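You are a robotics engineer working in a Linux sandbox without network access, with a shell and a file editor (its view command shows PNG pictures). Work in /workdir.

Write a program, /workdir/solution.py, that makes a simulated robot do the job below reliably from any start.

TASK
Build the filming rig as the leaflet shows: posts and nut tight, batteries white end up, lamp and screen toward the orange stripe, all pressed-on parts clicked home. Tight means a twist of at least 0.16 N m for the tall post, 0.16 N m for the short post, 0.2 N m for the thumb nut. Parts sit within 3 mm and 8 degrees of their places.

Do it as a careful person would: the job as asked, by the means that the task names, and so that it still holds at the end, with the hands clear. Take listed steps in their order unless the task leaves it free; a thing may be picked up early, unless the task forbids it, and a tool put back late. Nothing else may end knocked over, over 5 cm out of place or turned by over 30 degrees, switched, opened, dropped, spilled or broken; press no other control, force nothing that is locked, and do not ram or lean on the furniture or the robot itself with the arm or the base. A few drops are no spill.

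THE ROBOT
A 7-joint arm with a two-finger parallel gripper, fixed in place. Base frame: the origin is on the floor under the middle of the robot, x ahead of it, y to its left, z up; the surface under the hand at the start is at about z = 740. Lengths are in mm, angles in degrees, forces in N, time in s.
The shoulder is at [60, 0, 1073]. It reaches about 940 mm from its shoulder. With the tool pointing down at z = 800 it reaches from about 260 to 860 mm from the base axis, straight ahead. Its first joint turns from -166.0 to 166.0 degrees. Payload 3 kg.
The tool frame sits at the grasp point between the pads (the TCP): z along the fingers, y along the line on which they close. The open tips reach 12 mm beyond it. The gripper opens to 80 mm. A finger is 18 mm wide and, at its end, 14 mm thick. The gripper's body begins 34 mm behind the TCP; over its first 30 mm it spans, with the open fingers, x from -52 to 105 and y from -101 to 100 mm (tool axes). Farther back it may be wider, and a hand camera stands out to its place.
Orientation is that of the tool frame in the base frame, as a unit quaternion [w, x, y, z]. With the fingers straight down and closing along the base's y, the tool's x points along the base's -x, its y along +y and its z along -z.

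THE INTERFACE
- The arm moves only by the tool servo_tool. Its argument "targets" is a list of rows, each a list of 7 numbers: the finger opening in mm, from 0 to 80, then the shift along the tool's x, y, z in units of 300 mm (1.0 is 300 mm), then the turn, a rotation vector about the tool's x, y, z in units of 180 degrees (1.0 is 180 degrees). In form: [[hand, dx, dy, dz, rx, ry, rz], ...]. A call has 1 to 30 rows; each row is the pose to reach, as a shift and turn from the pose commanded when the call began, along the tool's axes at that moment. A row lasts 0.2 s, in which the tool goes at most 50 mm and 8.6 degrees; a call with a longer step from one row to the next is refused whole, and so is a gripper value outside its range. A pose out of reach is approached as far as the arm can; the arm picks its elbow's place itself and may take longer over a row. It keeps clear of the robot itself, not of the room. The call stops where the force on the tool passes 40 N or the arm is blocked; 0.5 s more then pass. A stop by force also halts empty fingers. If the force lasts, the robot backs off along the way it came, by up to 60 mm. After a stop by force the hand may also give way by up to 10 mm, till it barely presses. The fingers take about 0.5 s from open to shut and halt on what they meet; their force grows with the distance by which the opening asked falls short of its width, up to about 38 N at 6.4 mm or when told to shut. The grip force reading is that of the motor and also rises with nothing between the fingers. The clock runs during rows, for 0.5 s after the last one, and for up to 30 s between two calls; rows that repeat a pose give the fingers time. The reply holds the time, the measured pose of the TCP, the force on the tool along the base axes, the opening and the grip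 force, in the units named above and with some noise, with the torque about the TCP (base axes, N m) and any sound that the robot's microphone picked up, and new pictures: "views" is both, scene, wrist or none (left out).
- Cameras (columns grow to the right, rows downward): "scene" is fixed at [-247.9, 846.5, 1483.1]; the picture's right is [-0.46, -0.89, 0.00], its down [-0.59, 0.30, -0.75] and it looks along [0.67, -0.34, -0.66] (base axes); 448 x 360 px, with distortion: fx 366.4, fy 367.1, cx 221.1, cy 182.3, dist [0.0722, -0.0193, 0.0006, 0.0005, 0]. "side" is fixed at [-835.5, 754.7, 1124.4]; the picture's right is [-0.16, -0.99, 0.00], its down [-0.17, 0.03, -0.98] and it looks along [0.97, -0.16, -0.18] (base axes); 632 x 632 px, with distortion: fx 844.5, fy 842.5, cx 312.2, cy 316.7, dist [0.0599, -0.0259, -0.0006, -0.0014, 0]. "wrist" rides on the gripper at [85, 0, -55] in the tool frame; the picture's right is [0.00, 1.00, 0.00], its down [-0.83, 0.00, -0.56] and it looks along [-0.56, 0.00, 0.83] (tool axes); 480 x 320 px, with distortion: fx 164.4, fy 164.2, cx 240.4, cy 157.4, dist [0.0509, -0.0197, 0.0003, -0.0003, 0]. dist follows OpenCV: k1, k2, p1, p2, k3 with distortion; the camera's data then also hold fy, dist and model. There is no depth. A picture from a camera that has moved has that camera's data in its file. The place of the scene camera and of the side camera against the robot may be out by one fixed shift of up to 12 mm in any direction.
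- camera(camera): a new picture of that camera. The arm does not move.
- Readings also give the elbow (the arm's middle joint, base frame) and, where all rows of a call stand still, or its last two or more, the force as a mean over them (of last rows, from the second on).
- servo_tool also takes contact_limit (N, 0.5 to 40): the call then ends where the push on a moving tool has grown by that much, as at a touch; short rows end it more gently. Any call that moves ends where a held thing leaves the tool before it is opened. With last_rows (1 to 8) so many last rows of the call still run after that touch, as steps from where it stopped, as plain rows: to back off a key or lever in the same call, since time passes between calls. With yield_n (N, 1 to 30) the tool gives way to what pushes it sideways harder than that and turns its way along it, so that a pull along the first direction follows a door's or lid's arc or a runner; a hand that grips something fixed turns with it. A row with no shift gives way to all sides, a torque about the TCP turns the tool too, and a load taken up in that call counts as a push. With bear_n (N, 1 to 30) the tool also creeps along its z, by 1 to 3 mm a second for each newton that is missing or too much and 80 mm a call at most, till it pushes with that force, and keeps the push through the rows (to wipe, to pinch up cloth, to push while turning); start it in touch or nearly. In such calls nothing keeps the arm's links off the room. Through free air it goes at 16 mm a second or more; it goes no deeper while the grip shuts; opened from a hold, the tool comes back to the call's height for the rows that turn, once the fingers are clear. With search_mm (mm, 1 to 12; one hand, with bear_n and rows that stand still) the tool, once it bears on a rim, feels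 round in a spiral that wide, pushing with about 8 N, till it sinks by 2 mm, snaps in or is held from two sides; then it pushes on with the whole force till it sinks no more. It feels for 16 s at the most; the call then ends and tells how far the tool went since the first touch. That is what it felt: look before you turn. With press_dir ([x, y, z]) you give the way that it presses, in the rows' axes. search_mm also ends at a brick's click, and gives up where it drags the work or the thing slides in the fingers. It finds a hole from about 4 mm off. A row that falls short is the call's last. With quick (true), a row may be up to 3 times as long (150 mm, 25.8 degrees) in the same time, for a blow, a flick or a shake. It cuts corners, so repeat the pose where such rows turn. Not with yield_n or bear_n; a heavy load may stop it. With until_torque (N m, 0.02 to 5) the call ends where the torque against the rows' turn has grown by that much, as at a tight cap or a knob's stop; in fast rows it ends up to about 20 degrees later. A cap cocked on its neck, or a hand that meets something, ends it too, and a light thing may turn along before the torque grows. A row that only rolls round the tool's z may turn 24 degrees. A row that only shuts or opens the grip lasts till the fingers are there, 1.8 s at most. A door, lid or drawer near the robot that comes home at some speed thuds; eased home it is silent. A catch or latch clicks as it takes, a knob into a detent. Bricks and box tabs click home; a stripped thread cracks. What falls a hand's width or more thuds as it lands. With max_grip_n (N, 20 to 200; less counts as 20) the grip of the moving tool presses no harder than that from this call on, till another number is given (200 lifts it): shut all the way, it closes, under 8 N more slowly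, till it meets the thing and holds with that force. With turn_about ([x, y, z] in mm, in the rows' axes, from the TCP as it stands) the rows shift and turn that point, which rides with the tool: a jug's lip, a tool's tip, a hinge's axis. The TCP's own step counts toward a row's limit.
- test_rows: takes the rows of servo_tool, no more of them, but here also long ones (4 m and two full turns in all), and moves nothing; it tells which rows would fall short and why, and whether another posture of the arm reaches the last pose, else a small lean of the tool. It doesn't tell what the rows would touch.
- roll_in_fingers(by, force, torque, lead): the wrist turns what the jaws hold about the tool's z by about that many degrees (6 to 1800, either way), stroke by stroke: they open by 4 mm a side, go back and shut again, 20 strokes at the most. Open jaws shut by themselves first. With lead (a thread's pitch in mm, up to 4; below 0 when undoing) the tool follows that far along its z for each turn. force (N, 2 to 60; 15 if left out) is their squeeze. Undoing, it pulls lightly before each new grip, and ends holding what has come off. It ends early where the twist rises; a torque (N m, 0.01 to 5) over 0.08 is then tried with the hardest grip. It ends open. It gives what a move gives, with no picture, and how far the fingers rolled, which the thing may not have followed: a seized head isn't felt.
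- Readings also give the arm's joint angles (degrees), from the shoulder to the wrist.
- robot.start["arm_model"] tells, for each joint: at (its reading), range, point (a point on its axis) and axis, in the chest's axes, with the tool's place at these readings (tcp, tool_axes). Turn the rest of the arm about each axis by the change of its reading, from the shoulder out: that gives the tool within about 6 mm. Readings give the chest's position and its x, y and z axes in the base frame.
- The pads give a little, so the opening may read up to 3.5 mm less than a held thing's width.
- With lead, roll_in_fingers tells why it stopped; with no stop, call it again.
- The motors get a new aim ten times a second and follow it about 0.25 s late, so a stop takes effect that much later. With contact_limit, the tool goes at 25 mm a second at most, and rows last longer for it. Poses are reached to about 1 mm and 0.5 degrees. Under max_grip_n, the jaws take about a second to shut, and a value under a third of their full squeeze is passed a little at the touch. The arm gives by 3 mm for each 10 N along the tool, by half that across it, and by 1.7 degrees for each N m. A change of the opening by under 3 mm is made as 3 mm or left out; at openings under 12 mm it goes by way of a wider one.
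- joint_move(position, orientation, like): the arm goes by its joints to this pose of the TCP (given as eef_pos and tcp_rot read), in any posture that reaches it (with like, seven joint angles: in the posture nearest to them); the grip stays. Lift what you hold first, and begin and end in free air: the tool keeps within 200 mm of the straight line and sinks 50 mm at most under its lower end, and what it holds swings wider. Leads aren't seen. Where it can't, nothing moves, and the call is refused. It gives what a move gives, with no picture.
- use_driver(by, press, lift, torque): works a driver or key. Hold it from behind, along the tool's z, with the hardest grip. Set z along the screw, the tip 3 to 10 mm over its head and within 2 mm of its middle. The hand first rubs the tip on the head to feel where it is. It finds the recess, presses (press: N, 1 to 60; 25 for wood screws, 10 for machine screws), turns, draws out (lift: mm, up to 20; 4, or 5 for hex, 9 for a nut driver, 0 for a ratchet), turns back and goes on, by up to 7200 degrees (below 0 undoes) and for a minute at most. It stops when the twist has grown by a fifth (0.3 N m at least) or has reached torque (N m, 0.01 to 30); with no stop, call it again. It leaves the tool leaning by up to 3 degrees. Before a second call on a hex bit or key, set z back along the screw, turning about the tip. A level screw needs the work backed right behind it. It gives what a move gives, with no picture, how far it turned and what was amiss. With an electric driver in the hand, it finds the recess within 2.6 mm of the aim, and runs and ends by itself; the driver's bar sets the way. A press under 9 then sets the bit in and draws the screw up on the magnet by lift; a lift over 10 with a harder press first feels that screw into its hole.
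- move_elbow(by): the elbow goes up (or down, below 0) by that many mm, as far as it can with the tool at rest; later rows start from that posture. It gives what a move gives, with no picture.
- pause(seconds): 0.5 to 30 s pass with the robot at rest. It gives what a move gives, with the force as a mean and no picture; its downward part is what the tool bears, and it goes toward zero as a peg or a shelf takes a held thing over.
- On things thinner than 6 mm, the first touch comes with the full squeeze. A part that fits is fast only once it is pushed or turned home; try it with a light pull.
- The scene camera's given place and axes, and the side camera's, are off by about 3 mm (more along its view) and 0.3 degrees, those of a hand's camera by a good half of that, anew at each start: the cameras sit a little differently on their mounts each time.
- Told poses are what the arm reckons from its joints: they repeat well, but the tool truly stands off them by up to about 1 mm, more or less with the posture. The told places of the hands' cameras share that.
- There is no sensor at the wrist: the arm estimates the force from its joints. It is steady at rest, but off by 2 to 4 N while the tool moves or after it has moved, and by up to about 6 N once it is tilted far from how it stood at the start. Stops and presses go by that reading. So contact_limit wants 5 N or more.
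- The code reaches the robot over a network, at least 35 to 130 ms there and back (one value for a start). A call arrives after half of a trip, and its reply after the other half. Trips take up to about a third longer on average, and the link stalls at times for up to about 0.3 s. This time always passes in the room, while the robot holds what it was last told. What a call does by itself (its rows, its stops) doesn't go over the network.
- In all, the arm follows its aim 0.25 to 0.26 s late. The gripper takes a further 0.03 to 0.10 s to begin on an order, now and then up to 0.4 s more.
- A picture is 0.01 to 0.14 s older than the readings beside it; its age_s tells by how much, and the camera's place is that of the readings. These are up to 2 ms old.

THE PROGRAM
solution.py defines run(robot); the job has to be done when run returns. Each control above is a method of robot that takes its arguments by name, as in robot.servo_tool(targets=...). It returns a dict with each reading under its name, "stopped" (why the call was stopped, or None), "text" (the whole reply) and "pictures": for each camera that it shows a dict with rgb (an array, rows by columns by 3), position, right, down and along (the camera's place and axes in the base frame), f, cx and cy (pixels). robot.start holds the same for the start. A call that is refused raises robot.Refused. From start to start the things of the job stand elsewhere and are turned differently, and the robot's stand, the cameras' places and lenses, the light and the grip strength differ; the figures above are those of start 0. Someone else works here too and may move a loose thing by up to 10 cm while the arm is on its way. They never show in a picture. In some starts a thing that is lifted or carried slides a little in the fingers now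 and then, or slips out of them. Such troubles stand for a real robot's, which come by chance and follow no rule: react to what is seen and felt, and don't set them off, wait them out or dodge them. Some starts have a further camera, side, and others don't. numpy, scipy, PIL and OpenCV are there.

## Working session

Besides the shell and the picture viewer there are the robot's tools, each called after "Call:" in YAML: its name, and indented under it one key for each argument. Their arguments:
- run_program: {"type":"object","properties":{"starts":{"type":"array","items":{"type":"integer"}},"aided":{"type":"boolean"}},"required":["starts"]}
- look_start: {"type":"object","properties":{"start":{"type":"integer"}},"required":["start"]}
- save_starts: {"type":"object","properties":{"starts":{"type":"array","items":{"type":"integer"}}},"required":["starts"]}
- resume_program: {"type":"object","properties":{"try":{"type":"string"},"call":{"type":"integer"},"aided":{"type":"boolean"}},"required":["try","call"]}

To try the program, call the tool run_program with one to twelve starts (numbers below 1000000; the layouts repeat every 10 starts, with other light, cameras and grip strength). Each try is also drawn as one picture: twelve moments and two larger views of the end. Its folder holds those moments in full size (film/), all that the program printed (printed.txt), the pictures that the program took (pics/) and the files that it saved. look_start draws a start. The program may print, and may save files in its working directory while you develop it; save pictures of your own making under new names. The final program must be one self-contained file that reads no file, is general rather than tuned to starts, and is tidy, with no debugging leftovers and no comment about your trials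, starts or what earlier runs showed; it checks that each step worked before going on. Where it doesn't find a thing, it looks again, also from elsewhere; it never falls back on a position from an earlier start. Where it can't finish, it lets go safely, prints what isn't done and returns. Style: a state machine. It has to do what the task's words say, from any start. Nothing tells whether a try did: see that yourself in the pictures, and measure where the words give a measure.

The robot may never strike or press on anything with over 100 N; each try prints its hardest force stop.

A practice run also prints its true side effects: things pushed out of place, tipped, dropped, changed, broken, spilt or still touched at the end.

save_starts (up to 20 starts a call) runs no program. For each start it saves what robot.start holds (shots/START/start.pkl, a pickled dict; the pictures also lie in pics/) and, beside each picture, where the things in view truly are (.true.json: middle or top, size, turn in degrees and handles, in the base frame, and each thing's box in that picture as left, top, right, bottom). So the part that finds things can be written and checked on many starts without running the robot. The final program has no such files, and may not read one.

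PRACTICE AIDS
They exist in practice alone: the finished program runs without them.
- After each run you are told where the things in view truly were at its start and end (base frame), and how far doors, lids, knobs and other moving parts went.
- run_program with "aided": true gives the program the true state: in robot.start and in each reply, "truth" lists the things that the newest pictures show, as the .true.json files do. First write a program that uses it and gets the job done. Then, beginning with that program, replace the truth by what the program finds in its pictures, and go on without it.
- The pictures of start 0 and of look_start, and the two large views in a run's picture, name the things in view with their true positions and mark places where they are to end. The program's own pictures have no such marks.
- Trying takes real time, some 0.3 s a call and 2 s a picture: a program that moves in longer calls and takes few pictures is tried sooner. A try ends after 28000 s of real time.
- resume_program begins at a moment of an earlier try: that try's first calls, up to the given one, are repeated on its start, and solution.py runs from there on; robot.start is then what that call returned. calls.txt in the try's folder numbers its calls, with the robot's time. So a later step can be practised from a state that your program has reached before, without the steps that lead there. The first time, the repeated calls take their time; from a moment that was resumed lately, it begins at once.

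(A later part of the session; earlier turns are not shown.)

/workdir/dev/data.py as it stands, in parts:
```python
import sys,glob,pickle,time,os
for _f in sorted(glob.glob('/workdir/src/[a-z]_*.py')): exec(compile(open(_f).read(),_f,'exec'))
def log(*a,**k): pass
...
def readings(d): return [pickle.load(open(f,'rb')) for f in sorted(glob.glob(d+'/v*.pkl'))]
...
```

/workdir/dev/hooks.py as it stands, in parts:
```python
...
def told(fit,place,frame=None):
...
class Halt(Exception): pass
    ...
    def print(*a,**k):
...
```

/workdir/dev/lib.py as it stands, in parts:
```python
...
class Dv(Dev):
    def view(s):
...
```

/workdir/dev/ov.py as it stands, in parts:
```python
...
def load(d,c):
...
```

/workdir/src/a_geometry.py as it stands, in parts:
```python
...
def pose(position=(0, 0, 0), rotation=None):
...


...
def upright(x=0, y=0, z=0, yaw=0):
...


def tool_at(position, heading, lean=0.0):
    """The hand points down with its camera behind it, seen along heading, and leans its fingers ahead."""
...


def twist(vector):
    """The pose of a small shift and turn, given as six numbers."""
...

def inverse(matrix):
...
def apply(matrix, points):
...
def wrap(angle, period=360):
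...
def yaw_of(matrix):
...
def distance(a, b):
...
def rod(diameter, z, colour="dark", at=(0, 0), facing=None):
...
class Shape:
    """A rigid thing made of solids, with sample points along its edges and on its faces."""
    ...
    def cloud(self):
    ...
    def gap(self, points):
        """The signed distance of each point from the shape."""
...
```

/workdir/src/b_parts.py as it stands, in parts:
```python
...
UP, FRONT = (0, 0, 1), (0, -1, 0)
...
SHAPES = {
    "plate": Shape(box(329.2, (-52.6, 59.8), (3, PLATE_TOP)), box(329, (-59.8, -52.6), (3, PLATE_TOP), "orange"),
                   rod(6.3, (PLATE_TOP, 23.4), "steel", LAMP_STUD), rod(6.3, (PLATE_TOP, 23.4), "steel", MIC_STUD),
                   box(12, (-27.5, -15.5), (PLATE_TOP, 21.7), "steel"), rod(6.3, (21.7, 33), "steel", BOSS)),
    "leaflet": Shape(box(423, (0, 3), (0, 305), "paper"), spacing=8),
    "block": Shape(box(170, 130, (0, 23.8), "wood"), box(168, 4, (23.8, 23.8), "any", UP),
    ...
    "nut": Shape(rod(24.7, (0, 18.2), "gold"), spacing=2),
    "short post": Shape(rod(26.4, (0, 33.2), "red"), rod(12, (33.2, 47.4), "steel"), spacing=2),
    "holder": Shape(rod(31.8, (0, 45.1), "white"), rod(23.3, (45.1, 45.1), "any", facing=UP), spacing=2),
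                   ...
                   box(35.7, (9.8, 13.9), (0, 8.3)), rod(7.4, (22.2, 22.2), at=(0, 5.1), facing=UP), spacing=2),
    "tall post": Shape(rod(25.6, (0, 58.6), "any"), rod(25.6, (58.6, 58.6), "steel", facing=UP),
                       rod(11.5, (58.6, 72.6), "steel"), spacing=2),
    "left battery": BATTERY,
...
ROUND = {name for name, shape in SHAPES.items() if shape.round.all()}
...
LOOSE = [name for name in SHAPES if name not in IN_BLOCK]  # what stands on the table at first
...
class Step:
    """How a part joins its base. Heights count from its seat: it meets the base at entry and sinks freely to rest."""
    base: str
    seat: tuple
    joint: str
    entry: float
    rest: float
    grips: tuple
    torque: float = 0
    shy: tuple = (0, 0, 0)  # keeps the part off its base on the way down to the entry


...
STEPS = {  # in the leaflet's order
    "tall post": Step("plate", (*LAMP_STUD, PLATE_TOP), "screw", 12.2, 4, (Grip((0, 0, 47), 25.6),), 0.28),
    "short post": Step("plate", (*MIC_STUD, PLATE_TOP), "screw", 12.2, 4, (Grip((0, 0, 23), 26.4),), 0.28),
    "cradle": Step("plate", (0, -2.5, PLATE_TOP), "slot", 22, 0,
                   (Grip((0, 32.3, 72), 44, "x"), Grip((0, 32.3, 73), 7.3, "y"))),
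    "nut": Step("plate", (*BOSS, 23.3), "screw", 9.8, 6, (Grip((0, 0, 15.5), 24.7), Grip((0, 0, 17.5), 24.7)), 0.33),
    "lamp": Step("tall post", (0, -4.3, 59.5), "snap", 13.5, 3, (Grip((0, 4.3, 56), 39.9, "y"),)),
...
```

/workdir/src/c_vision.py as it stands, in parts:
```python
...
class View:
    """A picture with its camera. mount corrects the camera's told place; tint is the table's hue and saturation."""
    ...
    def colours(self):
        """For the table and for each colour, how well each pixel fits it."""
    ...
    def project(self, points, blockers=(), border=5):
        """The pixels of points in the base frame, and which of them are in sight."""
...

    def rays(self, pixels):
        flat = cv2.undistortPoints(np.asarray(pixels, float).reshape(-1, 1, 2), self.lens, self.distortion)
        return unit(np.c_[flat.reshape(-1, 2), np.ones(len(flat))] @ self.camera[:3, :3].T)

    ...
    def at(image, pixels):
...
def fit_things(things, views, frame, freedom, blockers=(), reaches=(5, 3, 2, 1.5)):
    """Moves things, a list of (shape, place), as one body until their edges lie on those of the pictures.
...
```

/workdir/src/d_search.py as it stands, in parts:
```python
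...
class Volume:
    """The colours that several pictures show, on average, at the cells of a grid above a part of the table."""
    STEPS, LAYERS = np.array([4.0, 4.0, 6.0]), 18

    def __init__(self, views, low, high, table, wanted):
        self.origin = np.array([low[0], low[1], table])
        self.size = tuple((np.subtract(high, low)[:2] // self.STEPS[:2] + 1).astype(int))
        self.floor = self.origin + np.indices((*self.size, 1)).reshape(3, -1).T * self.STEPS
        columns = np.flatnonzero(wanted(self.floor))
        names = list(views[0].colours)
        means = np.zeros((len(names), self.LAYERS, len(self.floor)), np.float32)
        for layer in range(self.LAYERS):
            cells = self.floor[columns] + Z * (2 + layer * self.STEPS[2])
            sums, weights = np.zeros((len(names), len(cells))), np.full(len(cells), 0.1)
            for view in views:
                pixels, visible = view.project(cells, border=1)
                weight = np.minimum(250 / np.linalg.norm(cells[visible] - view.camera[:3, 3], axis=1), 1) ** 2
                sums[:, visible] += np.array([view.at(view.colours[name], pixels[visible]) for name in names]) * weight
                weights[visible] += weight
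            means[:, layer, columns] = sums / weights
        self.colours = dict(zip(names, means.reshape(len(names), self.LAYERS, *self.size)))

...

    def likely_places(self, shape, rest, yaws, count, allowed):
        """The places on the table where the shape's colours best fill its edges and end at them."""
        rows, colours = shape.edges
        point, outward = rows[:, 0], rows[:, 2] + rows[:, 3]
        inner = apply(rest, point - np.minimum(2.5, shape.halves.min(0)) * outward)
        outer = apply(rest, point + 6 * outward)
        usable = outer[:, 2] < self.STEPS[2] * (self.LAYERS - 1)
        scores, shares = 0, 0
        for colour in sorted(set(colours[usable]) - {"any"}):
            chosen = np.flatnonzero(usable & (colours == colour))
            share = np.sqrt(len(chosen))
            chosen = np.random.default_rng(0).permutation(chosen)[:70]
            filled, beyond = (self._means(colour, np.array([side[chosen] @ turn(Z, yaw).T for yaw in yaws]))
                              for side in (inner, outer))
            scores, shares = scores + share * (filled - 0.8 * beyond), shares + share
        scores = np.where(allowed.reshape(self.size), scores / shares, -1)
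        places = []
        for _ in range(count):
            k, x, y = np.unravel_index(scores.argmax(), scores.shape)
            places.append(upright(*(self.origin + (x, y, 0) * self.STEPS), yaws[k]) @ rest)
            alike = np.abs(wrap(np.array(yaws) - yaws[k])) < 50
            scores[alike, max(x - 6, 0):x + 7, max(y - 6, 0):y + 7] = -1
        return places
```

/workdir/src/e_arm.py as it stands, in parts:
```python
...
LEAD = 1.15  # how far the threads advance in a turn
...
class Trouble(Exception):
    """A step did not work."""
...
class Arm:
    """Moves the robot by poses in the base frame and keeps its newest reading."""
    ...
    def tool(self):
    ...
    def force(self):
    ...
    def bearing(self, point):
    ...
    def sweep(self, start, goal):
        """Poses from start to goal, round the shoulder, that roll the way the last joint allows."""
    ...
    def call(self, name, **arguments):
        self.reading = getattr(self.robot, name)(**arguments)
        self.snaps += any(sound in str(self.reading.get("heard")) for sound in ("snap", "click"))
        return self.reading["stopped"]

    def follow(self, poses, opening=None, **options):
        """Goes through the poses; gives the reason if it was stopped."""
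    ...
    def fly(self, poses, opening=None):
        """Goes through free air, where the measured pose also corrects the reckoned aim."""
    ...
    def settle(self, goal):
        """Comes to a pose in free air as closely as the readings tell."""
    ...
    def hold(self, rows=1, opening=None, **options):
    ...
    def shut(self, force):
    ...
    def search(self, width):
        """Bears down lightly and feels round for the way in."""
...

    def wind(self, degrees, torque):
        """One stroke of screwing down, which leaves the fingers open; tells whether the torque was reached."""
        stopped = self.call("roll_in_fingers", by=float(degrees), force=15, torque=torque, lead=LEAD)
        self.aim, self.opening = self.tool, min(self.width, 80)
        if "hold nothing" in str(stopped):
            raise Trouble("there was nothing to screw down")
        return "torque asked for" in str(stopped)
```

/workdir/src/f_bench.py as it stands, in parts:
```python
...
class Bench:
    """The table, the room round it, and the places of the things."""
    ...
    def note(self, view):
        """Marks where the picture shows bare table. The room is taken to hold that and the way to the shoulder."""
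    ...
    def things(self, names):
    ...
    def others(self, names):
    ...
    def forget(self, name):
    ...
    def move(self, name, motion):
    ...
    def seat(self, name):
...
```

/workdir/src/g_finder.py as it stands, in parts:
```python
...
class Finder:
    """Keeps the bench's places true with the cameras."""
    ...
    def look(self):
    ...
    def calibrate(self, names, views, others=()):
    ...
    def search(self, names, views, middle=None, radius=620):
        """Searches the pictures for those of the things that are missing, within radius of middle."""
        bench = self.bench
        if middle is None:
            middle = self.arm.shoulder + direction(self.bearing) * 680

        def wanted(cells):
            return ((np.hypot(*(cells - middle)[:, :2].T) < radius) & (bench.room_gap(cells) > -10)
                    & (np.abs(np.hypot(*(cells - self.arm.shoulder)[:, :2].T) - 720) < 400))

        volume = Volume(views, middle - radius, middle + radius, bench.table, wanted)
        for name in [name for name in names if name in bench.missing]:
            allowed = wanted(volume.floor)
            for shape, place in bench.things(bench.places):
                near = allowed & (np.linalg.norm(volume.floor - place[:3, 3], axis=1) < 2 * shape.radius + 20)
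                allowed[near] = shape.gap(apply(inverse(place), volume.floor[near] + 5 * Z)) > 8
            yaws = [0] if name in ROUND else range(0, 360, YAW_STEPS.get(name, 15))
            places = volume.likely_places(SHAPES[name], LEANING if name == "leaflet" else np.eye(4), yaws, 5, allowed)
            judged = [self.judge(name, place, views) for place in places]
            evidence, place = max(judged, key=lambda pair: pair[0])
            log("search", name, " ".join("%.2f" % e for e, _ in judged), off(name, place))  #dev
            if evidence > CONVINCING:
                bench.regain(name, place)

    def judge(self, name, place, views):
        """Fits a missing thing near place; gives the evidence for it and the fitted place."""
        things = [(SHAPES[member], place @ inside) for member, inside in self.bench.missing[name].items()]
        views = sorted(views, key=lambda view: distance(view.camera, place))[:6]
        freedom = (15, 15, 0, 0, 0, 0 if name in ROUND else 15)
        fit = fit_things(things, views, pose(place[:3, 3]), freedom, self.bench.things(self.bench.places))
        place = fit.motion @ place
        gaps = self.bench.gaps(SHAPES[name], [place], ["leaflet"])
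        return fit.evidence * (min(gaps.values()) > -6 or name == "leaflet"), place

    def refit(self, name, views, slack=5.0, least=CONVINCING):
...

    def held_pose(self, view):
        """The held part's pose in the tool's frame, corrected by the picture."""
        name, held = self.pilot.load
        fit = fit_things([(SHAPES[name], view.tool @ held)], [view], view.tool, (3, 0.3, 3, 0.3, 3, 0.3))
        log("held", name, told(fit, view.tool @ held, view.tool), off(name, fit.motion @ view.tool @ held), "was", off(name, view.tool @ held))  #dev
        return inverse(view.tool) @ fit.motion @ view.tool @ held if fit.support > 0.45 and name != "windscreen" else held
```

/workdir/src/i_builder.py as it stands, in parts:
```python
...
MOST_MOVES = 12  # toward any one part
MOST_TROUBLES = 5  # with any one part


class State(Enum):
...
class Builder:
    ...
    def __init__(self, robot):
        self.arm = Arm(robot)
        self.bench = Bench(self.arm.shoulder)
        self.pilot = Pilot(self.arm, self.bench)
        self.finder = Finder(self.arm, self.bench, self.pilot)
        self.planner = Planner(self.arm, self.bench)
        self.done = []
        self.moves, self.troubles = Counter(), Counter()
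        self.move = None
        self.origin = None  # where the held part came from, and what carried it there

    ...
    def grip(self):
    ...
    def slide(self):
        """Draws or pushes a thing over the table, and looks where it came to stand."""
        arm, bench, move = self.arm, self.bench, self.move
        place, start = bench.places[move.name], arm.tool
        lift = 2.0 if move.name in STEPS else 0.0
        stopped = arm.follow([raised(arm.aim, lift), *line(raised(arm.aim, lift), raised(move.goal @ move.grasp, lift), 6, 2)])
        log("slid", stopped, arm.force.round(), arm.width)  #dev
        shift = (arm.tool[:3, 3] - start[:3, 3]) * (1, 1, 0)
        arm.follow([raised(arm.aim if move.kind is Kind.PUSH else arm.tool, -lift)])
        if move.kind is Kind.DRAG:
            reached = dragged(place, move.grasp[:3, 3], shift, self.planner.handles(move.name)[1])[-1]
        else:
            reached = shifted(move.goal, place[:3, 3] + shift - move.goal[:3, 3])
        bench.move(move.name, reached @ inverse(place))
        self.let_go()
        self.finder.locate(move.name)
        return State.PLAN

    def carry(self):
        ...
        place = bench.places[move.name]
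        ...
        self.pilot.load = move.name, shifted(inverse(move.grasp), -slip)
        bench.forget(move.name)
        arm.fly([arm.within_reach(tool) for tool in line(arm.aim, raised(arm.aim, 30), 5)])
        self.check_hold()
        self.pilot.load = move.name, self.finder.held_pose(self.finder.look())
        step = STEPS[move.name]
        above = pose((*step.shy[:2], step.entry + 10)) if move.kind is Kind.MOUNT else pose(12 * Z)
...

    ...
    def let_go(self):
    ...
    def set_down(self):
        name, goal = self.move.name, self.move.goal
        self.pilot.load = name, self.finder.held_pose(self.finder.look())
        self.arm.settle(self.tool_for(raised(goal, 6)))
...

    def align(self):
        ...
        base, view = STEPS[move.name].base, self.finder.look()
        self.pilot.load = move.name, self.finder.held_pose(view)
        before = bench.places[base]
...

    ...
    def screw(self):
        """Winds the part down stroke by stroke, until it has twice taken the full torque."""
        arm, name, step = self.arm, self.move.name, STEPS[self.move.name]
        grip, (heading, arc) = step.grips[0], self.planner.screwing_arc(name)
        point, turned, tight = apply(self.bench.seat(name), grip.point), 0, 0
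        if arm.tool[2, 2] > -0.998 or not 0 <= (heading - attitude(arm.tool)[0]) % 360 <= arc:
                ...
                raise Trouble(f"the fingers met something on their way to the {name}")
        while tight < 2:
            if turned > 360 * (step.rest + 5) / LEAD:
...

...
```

View /workdir/pics/a.png

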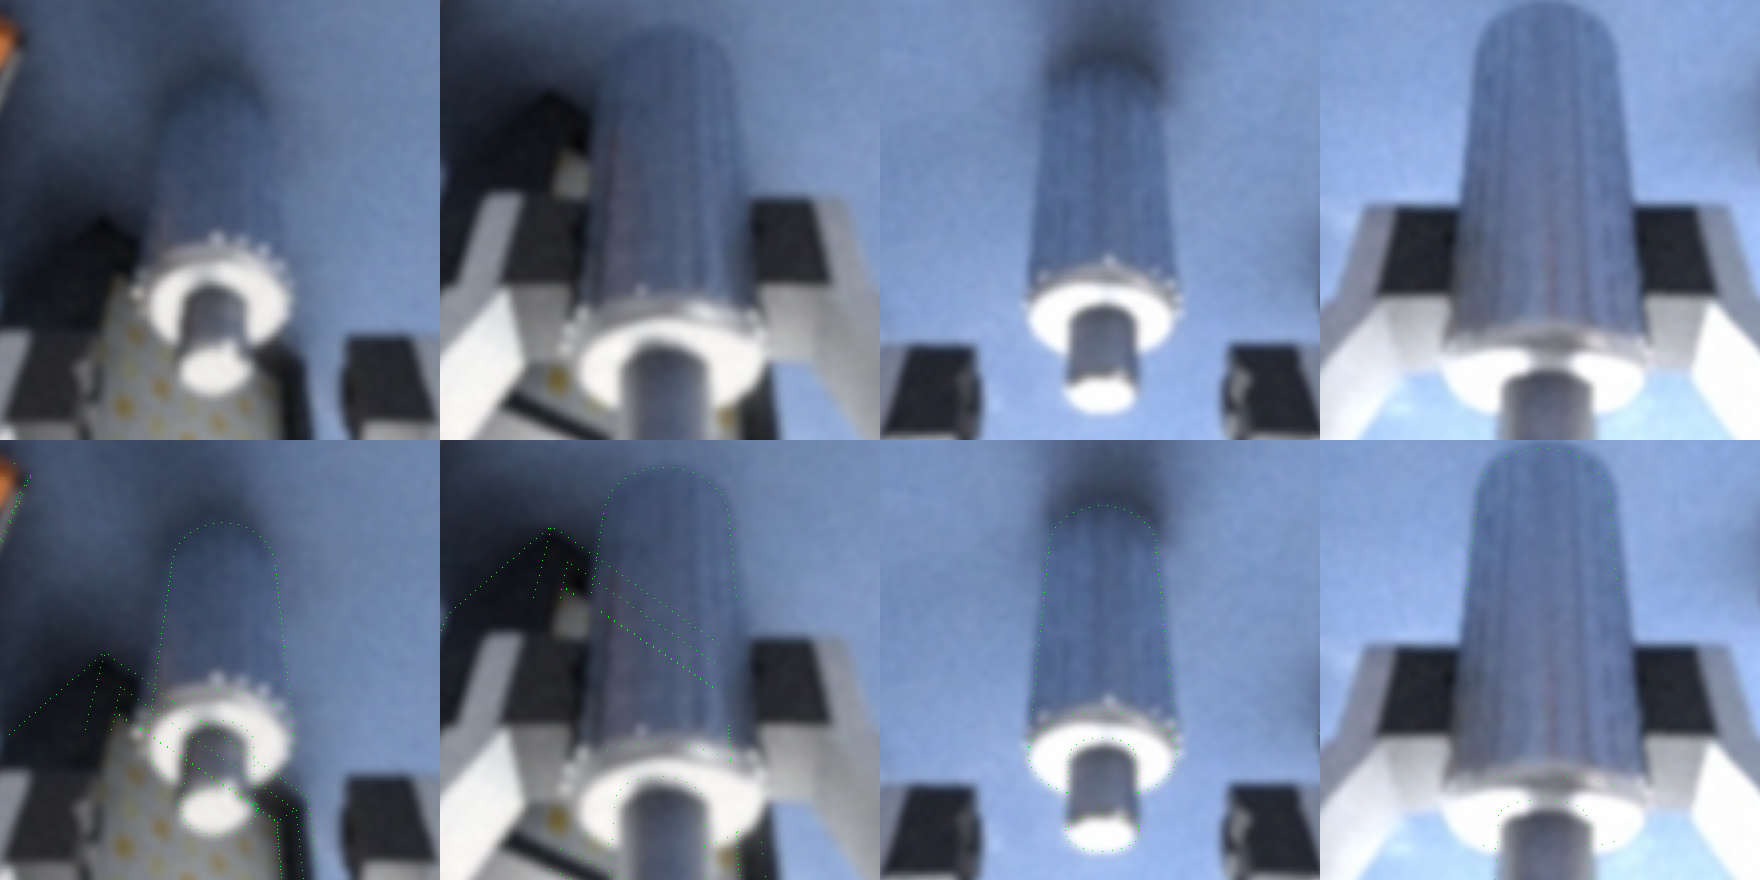

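```bash
cd /workdir; python3 - <<'EOF'
def sub(p,*pairs):
    p='/workdir/src/'+p; s=open(p).read()
    for a,b in zip(pairs[::2],pairs[1::2]):
        assert a in s,(p,a); s=s.replace(a,b)
    open(p,'w').write(s)
def between(p,a,b,new):
    p='/workdir/src/'+p; s=open(p).read(); i=s.index(a); j=s.index(b,i) if b else len(s); open(p,'w').write(s[:i]+new+s[j:])
open('/workdir/dev/ed.py','w').write('''def sub(p,*pairs):
    p='/workdir/src/'+p; s=open(p).read()
    for a,b in zip(pairs[::2],pairs[1::2]):
        assert a in s,(p,a); s=s.replace(a,b)
    open(p,'w').write(s)
def between(p,a,b,new):
    p='/workdir/src/'+p; s=open(p).read(); i=s.index(a); j=s.index(b,i) if b else len(s); open(p,'w').write(s[:i]+new+s[j:])
''')
sub('b_parts.py','''Shape(rod(25.6, (0, 58.6), "any"), rod(25.6, (58.6, 58.6), "steel", facing=UP),
                       rod(11.5, (58.6, 72.6), "steel"), spacing=2),''','''Shape(rod(26.2, (0, 56.5), "any"), rod(24.4, (56.5, 59.8), "steel"), rod(11.8, (59.8, 72.8), "steel"),
                       spacing=2),''',
 '''Shape(rod(26.4, (0, 33.2), "red"), rod(12, (33.2, 47.4), "steel"), spacing=2),''','''Shape(rod(26.2, (0, 31.5), "red"), rod(24.4, (31.5, 34.8), "steel"), rod(11.8, (34.8, 47.8), "steel"),
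                        spacing=2),''',
 ', 25.6),), 0.28),',', 25.6),)),',', 26.4),), 0.28),',', 25.6),)),',', 24.7)), 0.33),',', 24.7))),','    torque: float = 0\n','')
sub('c_vision.py','''    def rays(self, pixels):''','''    def cover(self, things):
        """1 at the pixels that these things take up."""
        mask = np.zeros((self.height, self.width), np.uint8)
        for shape, place in things:
            seen = apply(inverse(self.camera) @ place, shape.cloud)
            if (seen[:, 2] > 20).sum() > 2:
                cv2.fillConvexPoly(mask, cv2.convexHull(self.pixels(seen[seen[:, 2] > 20]).astype(np.int32)), 1)
        return mask

    def rays(self, pixels):''')
sub('d_search.py','''above a part of the table."""''','''above a part of the table.

    The pixels of known things count as showing no colour.
    """''','def __init__(self, views, low, high, table, wanted):','def __init__(self, views, known, low, high, table, wanted):',
'''        for layer in range(self.LAYERS):''','''        covers = [view.cover(known) for view in views]
        for layer in range(self.LAYERS):''','''            for view in views:
                pixels, visible = view.project(cells, border=1)
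''','''            for view, cover in zip(views, covers):
                pixels, visible = view.project(cells, border=1)
                pixels = pixels[visible]
''','''                sums[:, visible] += np.array([view.at(view.colours[name], pixels[visible]) for name in names]) * weight
                weights[visible] += weight
''','''                new = 1 - view.at(cover, pixels)
                sums[:, visible] += np.array([view.at(view.colours[name], pixels) for name in names]) * weight * new
                weights[visible] += weight * (0.3 + 0.7 * new)
''','yaws, count, allowed):','yaws, allowed):','end at them."""','end at them, best first."""',
'''        places = []
        for _ in range(count):
''','''        while scores.max() > 0.03:
''','places.append(upright(*(self.origin + (x, y, 0) * self.STEPS), yaws[k]) @ rest)','yield upright(*(self.origin + (x, y, 0) * self.STEPS), yaws[k]) @ rest','        return places\n','')
sub('g_finder.py','Volume(views, middle - radius','Volume(views, bench.things(bench.places), middle - radius',
'''yaws, 5, allowed)
            judged = [self.judge(name, place, views) for place in places]
            evidence, place = max(judged, key=lambda pair: pair[0])
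''','''yaws, allowed)
            places = (place for place in itertools.islice(places, 60) if self.has_room(name, place, 12))
            judged = [self.judge(name, place, views) for place in itertools.islice(places, 6)]
            evidence, place = max(judged, key=lambda pair: pair[0], default=(0, np.eye(4)))
''','''        fit = fit_things(things, views, pose(place[:3, 3]), freedom, self.bench.things(self.bench.places))
        place = fit.motion @ place
        gaps = self.bench.gaps(SHAPES[name], [place], ["leaflet"])
        return fit.evidence * (min(gaps.values()) > -6 or name == "leaflet"), place
''','''        fit = fit_things(things, views, pose(place[:3, 3]), freedom, self.bench.others([]), (7, 5, 3, 2, 1.5))
        return fit.evidence * self.has_room(name, fit.motion @ place, 4), fit.motion @ place

    def has_room(self, name, place, overlap):
        """Whether the thing could stand there, given how far it may seem to overlap with others."""
        points = apply(place, SHAPES[name].cloud[::3])
        return all(shape.gap(apply(inverse(other), points)).min() > -min(overlap, 0.7 * shape.halves.min(1).max())
                   for shape, other in self.bench.others(["leaflet"]))
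''','''            allowed = wanted(volume.floor)
            for shape, place in bench.things(bench.places):
                near = allowed & (np.linalg.norm(volume.floor - place[:3, 3], axis=1) < 2 * shape.radius + 20)
                allowed[near] = shape.gap(apply(inverse(place), volume.floor[near] + 5 * Z)) > 8
''','','yaws, allowed)','yaws)')
sub('d_search.py','rest, yaws, allowed):','rest, yaws):','allowed.reshape(self.size)','self.wanted.reshape(self.size)','''        columns = np.flatnonzero(wanted(self.floor))''','''        self.wanted = wanted(self.floor)
        columns = np.flatnonzero(self.wanted)''')
between('g_finder.py','    def held_pose','', '''    def seen_in_hand(self, view):
        """The held part's pose in the tool's frame as this picture shows it, with the fit's support."""
        name, held = self.pilot.load
        fit = fit_things([(SHAPES[name], view.tool @ held)], [view], view.tool, (2, 0.3, 3, 0.3, 3, 0.3))
        log("held", name, told(fit, view.tool @ held, view.tool), "nominal", off(name, view.tool @ held))  #dev
        return inverse(view.tool) @ fit.motion @ view.tool @ held, fit.support

    def follow_slide(self, first, view):
        """Corrects the held part's pose by how it has slid in the fingers since the first picture of it there."""
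        (before, _), (now, support) = first, self.seen_in_hand(view)
        name, held = self.pilot.load
        corners = SHAPES[name].corners
        if support > 0.3 and np.linalg.norm(apply(now, corners) - apply(before, corners), axis=1).max() > 2.5:
            log("SLID", name, off(name, view.tool @ now @ inverse(before) @ held))  #dev
            return now @ inverse(before) @ held
        return held
''')
sub('i_builder.py','''        bench.forget(move.name)
''','''        bench.forget(move.name)
        self.gripped = self.finder.seen_in_hand(self.finder.look())
''','''        self.pilot.load = move.name, self.finder.held_pose(self.finder.look())
''','','self.pilot.load = name, self.finder.held_pose(self.finder.look())','self.pilot.load = name, self.finder.follow_slide(self.gripped, self.finder.look())',
'self.finder.held_pose(view)','self.finder.follow_slide(self.gripped, view)','''        self.origin = None ''','''        self.gripped = None  # how the held part showed when it was taken
        self.origin = None ''')
between('i_builder.py','        while tight < 2:','        self.let_go()\n        return State.CHECK\n\n    def check','''        while not tight:
            if turned > 360 * (step.rest + 4) / LEAD:
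                raise Trouble(f"the {name} does not get tight")
            arm.fly(arm.sweep(arm.aim, tool_at(point + max(step.rest - turned * LEAD / 360, 0.5) * Z, heading)), grip.opening)
            seated = arm.wind(arc)
            turned += arm.reading["fingers rolled"] + 20 * seated
            log("wound", round(turned), (arm.tool[:3, 3] - point).round(1), arm.force.round(), arm.reading.get("strokes"), str(arm.reading["stopped"])[:30]) if seated else 0  #dev
            if seated or turned > 360 * (step.rest + 1) / LEAD:
                arm.fly(arm.sweep(arm.aim, tool_at(point, heading)), grip.opening)
                arm.settle(tool_at(point, heading))
                tight = arm.tighten() > TIGHT
                arm.hold(1, grip.opening)
''')
sub('i_builder.py','until it has twice taken the full torque.','until it stands up to a firm twist.','grip.point), 0, 0','grip.point), 0, False','MOST_TROUBLES = 5  # with any one part\n','MOST_TROUBLES = 5  # with any one part\nTIGHT = 0.25  # N m\n')
between('e_arm.py','    def wind(','','''    def wind(self, degrees):
        """One stroke of screwing down, which leaves the fingers open; tells whether the part came to its seat."""
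        stopped = self.call("roll_in_fingers", by=float(degrees), force=30, torque=0.22, lead=LEAD)
        self.aim, self.opening = self.tool, min(self.width, 80)
        if "hold nothing" in str(stopped):
            raise Trouble("there was nothing to screw down")
        return "twist" in str(stopped)

    def tighten(self):
        """Twists on with a grip that slips before the thread would strip; gives the torque that was borne."""
        self.shut(35)
        torques = []
        for _ in range(8):
            self.follow([self.aim @ upright(yaw=2)])
            torques.append(-self.reading["moment"][2] * self.tool[2, 2])
        log("tighten", np.round(torques, 2), self.reading["gripper_force"])  #dev
        return float(np.mean(sorted(torques)[3:]))
''')
sub('e_arm.py','''        self.snaps +=''','''        self.reading.get("heard") and log("HEARD", self.reading["heard"])  #dev
        self.snaps +=''')
EOF
cat > dev/det.py <<'EOF'
exec(open('/workdir/dev/data.py').read())
cal=pickle.load(open('dev/cal.pkl','rb'))
class R: pass
def log(*a): print(a[1][:5],a[2][:14],a[3],end=' | ') if a[0]=='search' else 0
for s in map(int,sys.argv[1:]):
    M,T=cal[s]; r=R(); r.start=pickle.load(open('runs/023_start%d/start.pkl'%s,'rb')); t=time.time()
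    def off(n,P): return '' if n=='leaflet' or distance(P,T[n])<6 and (n in ROUND or abs(wrap(yaw_of(P)-yaw_of(T[n]),180 if n=='cover' else 360))<5) else 'WRONG'
    arm=Arm(r); b=Bench(arm.shoulder); F=Finder(arm,b,None); print(s,end=' ')
    vs=[View(q,np.eye(4),F.tint) for q in readings('runs/023_start%d'%s)]
    for v in vs[:8]: b.note(v)
    F.search(('plate','leaflet'),vs[:8]); F.bearing=arm.bearing(b.places['plate'][:3,3])
    for v in vs[8:]: b.note(v)
    F.calibrate(['plate'],vs[14:],vs); F.search(LOOSE,vs); print('%.0fs'%(time.time()-t),flush=True)
EOF
export OMP_NUM_THREADS=1 OPENBLAS_NUM_THREADS=1; (python3 dev/det.py 20 21 22 23 24 > /tmp/a.txt 2>&1 &  python3 dev/det.py 25 26 27 28 29 >/tmp/b.txt 2>&1; wait); cat /tmp/a.txt /tmp/b.txt | sed 's/0\././g; s/  */ /g'
```

```text
20 plate .50 .28 .29 | leafl .68 .16 .17 | block .15 .45 .03 | lamp .01 .04 .05 WRONG | cradl .53 .00 .16 | nut .38 | short .17 .05 .02 | holde .69 .03 .00 | cover .53 .53 .03 | winds .47 .09 .12 | clamp .40 .55 .20 | tall .64 .06 .05 | 30s
21 plate .56 .27 .29 | leafl .82 .19 .19 | block .14 .53 .04 | lamp .00 .00 .00 | cradl .57 .13 .04 | nut .35 | short .23 .07 .04 | holde .63 .00 .00 | cover .63 .62 .22 | winds .41 .06 .00 | clamp .62 .41 .15 | tall .64 .10 .14 | 29s
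22 plate .49 .26 .26 | leafl .67 .11 .43 | block .18 .51 .00 | lamp .67 .38 .00 | cradl .58 .00 .01 | nut .36 | short .25 .12 .05 | holde .50 .00 .00 | cover .45 .48 .20 | winds .41 .09 .00 | clamp .54 .40 .15 | tall .58 .08 .17 | 26s
23 plate .51 .13 .28 | leafl .76 .16 .12 | block .13 .04 .45 | lamp .00 .01 .00 WRONG | cradl .50 .00 .20 | nut .36 | short .24 .04 .12 | holde .75 .00 .04 | cover .64 .62 .03 | winds .41 .00 .00 | clamp .31 .46 .20 | tall .54 .05 .00 | 29s
24 plate .45 .23 .13 | leafl .62 .56 .15 | block .17 .45 .03 | lamp .05 .00 .00 WRONG | cradl .45 .16 .10 | nut .36 | short .21 .11 .04 | holde .66 .00 .04 | cover .50 .52 .03 | winds .39 .12 .00 | clamp .52 .38 .12 | tall .49 .00 .13 | 25s
25 plate .47 .25 .14 | leafl .78 .17 .16 | block .14 .49 .00 | lamp .64 .34 .01 | cradl .60 .03 .02 | nut .37 | short .23 .08 .10 | holde .56 .00 .00 | cover .64 .68 .16 | winds .41 .00 .09 | clamp .58 .39 .14 | tall .58 .08 .04 | 26s
26 plate .58 .31 .26 | leafl .80 .30 .15 | block .09 .02 .44 | lamp .56 .01 .01 | cradl .51 .12 .01 | nut .44 | short .24 .07 .06 | holde .66 .00 .00 | cover .50 .51 .06 | winds .38 .00 .11 | clamp .56 .36 .18 | tall .60 .11 .07 | 26s
27 plate .59 .28 .23 | leafl .77 .39 .24 | block .19 .51 .04 | lamp .62 .22 .01 | cradl .52 .00 .02 | nut .41 | short .32 .04 .12 | holde .55 .01 .08 | cover .53 .54 .05 | winds .00 .00 .00 WRONG | clamp .42 .55 .00 | tall .56 .19 .00 | 26s
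28 plate .53 .29 .31 | leafl .74 .52 .13 | block .17 .52 .02 | lamp .65 .35 .00 | cradl .55 .00 .23 | nut .40 | short .25 .06 .04 | holde .58 .00 .02 | cover .17 .24 .10 | winds .41 .00 .07 | clamp .66 .43 .23 | tall .64 .00 .01 | 27s
29 plate .50 .30 .21 | leafl .59 .32 .28 | block .13 .45 .04 | lamp .00 .00 .00 WRONG | cradl .57 .05 .05 | nut .36 | short .26 .09 .05 | holde .63 .00 .07 | cover .11 .10 .08 | winds .46 .13 .00 | clamp .55 .37 .20 | tall .58 .10 .06 | 26s
```

```bash
cd /workdir; ls; wc -l src/*.py dev/*.py; ls runs | tail -20
```

```text
dev
pics
runs
shots
solution.py
src
start0
   241 src/a_geometry.py
   107 src/b_parts.py
   259 src/c_vision.py
    66 src/d_search.py
   179 src/e_arm.py
   174 src/f_bench.py
   173 src/g_finder.py
   213 src/h_planner.py
   269 src/i_builder.py
    11 dev/cal.py
    25 dev/col.py
    19 dev/data.py
    13 dev/det.py
     7 dev/ed.py
     9 dev/exp.py
    35 dev/f1.py
    35 dev/f1g.py
    14 dev/f2.py
    75 dev/fit0.py
    75 dev/fitg.py
    17 dev/geo.py
    16 dev/hand.py
    52 dev/hooks.py
    14 dev/lay.py
    15 dev/leaf.py
    36 dev/lib.py
    38 dev/lib2.py
     9 dev/mk.py
    54 dev/mo.py
    17 dev/mont.py
    23 dev/ov.py
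    42 dev/plan.py
    18 dev/top.py
  2350 total
020_start7
021_start7
022_start7
023_start20
023_start21
023_start22
023_start23
023_start24
023_start25
023_start26
023_start27
023_start28
023_start29
024_start7
025_start7
026_start7
027_start1
027_start7
028_start1
029_start1
```

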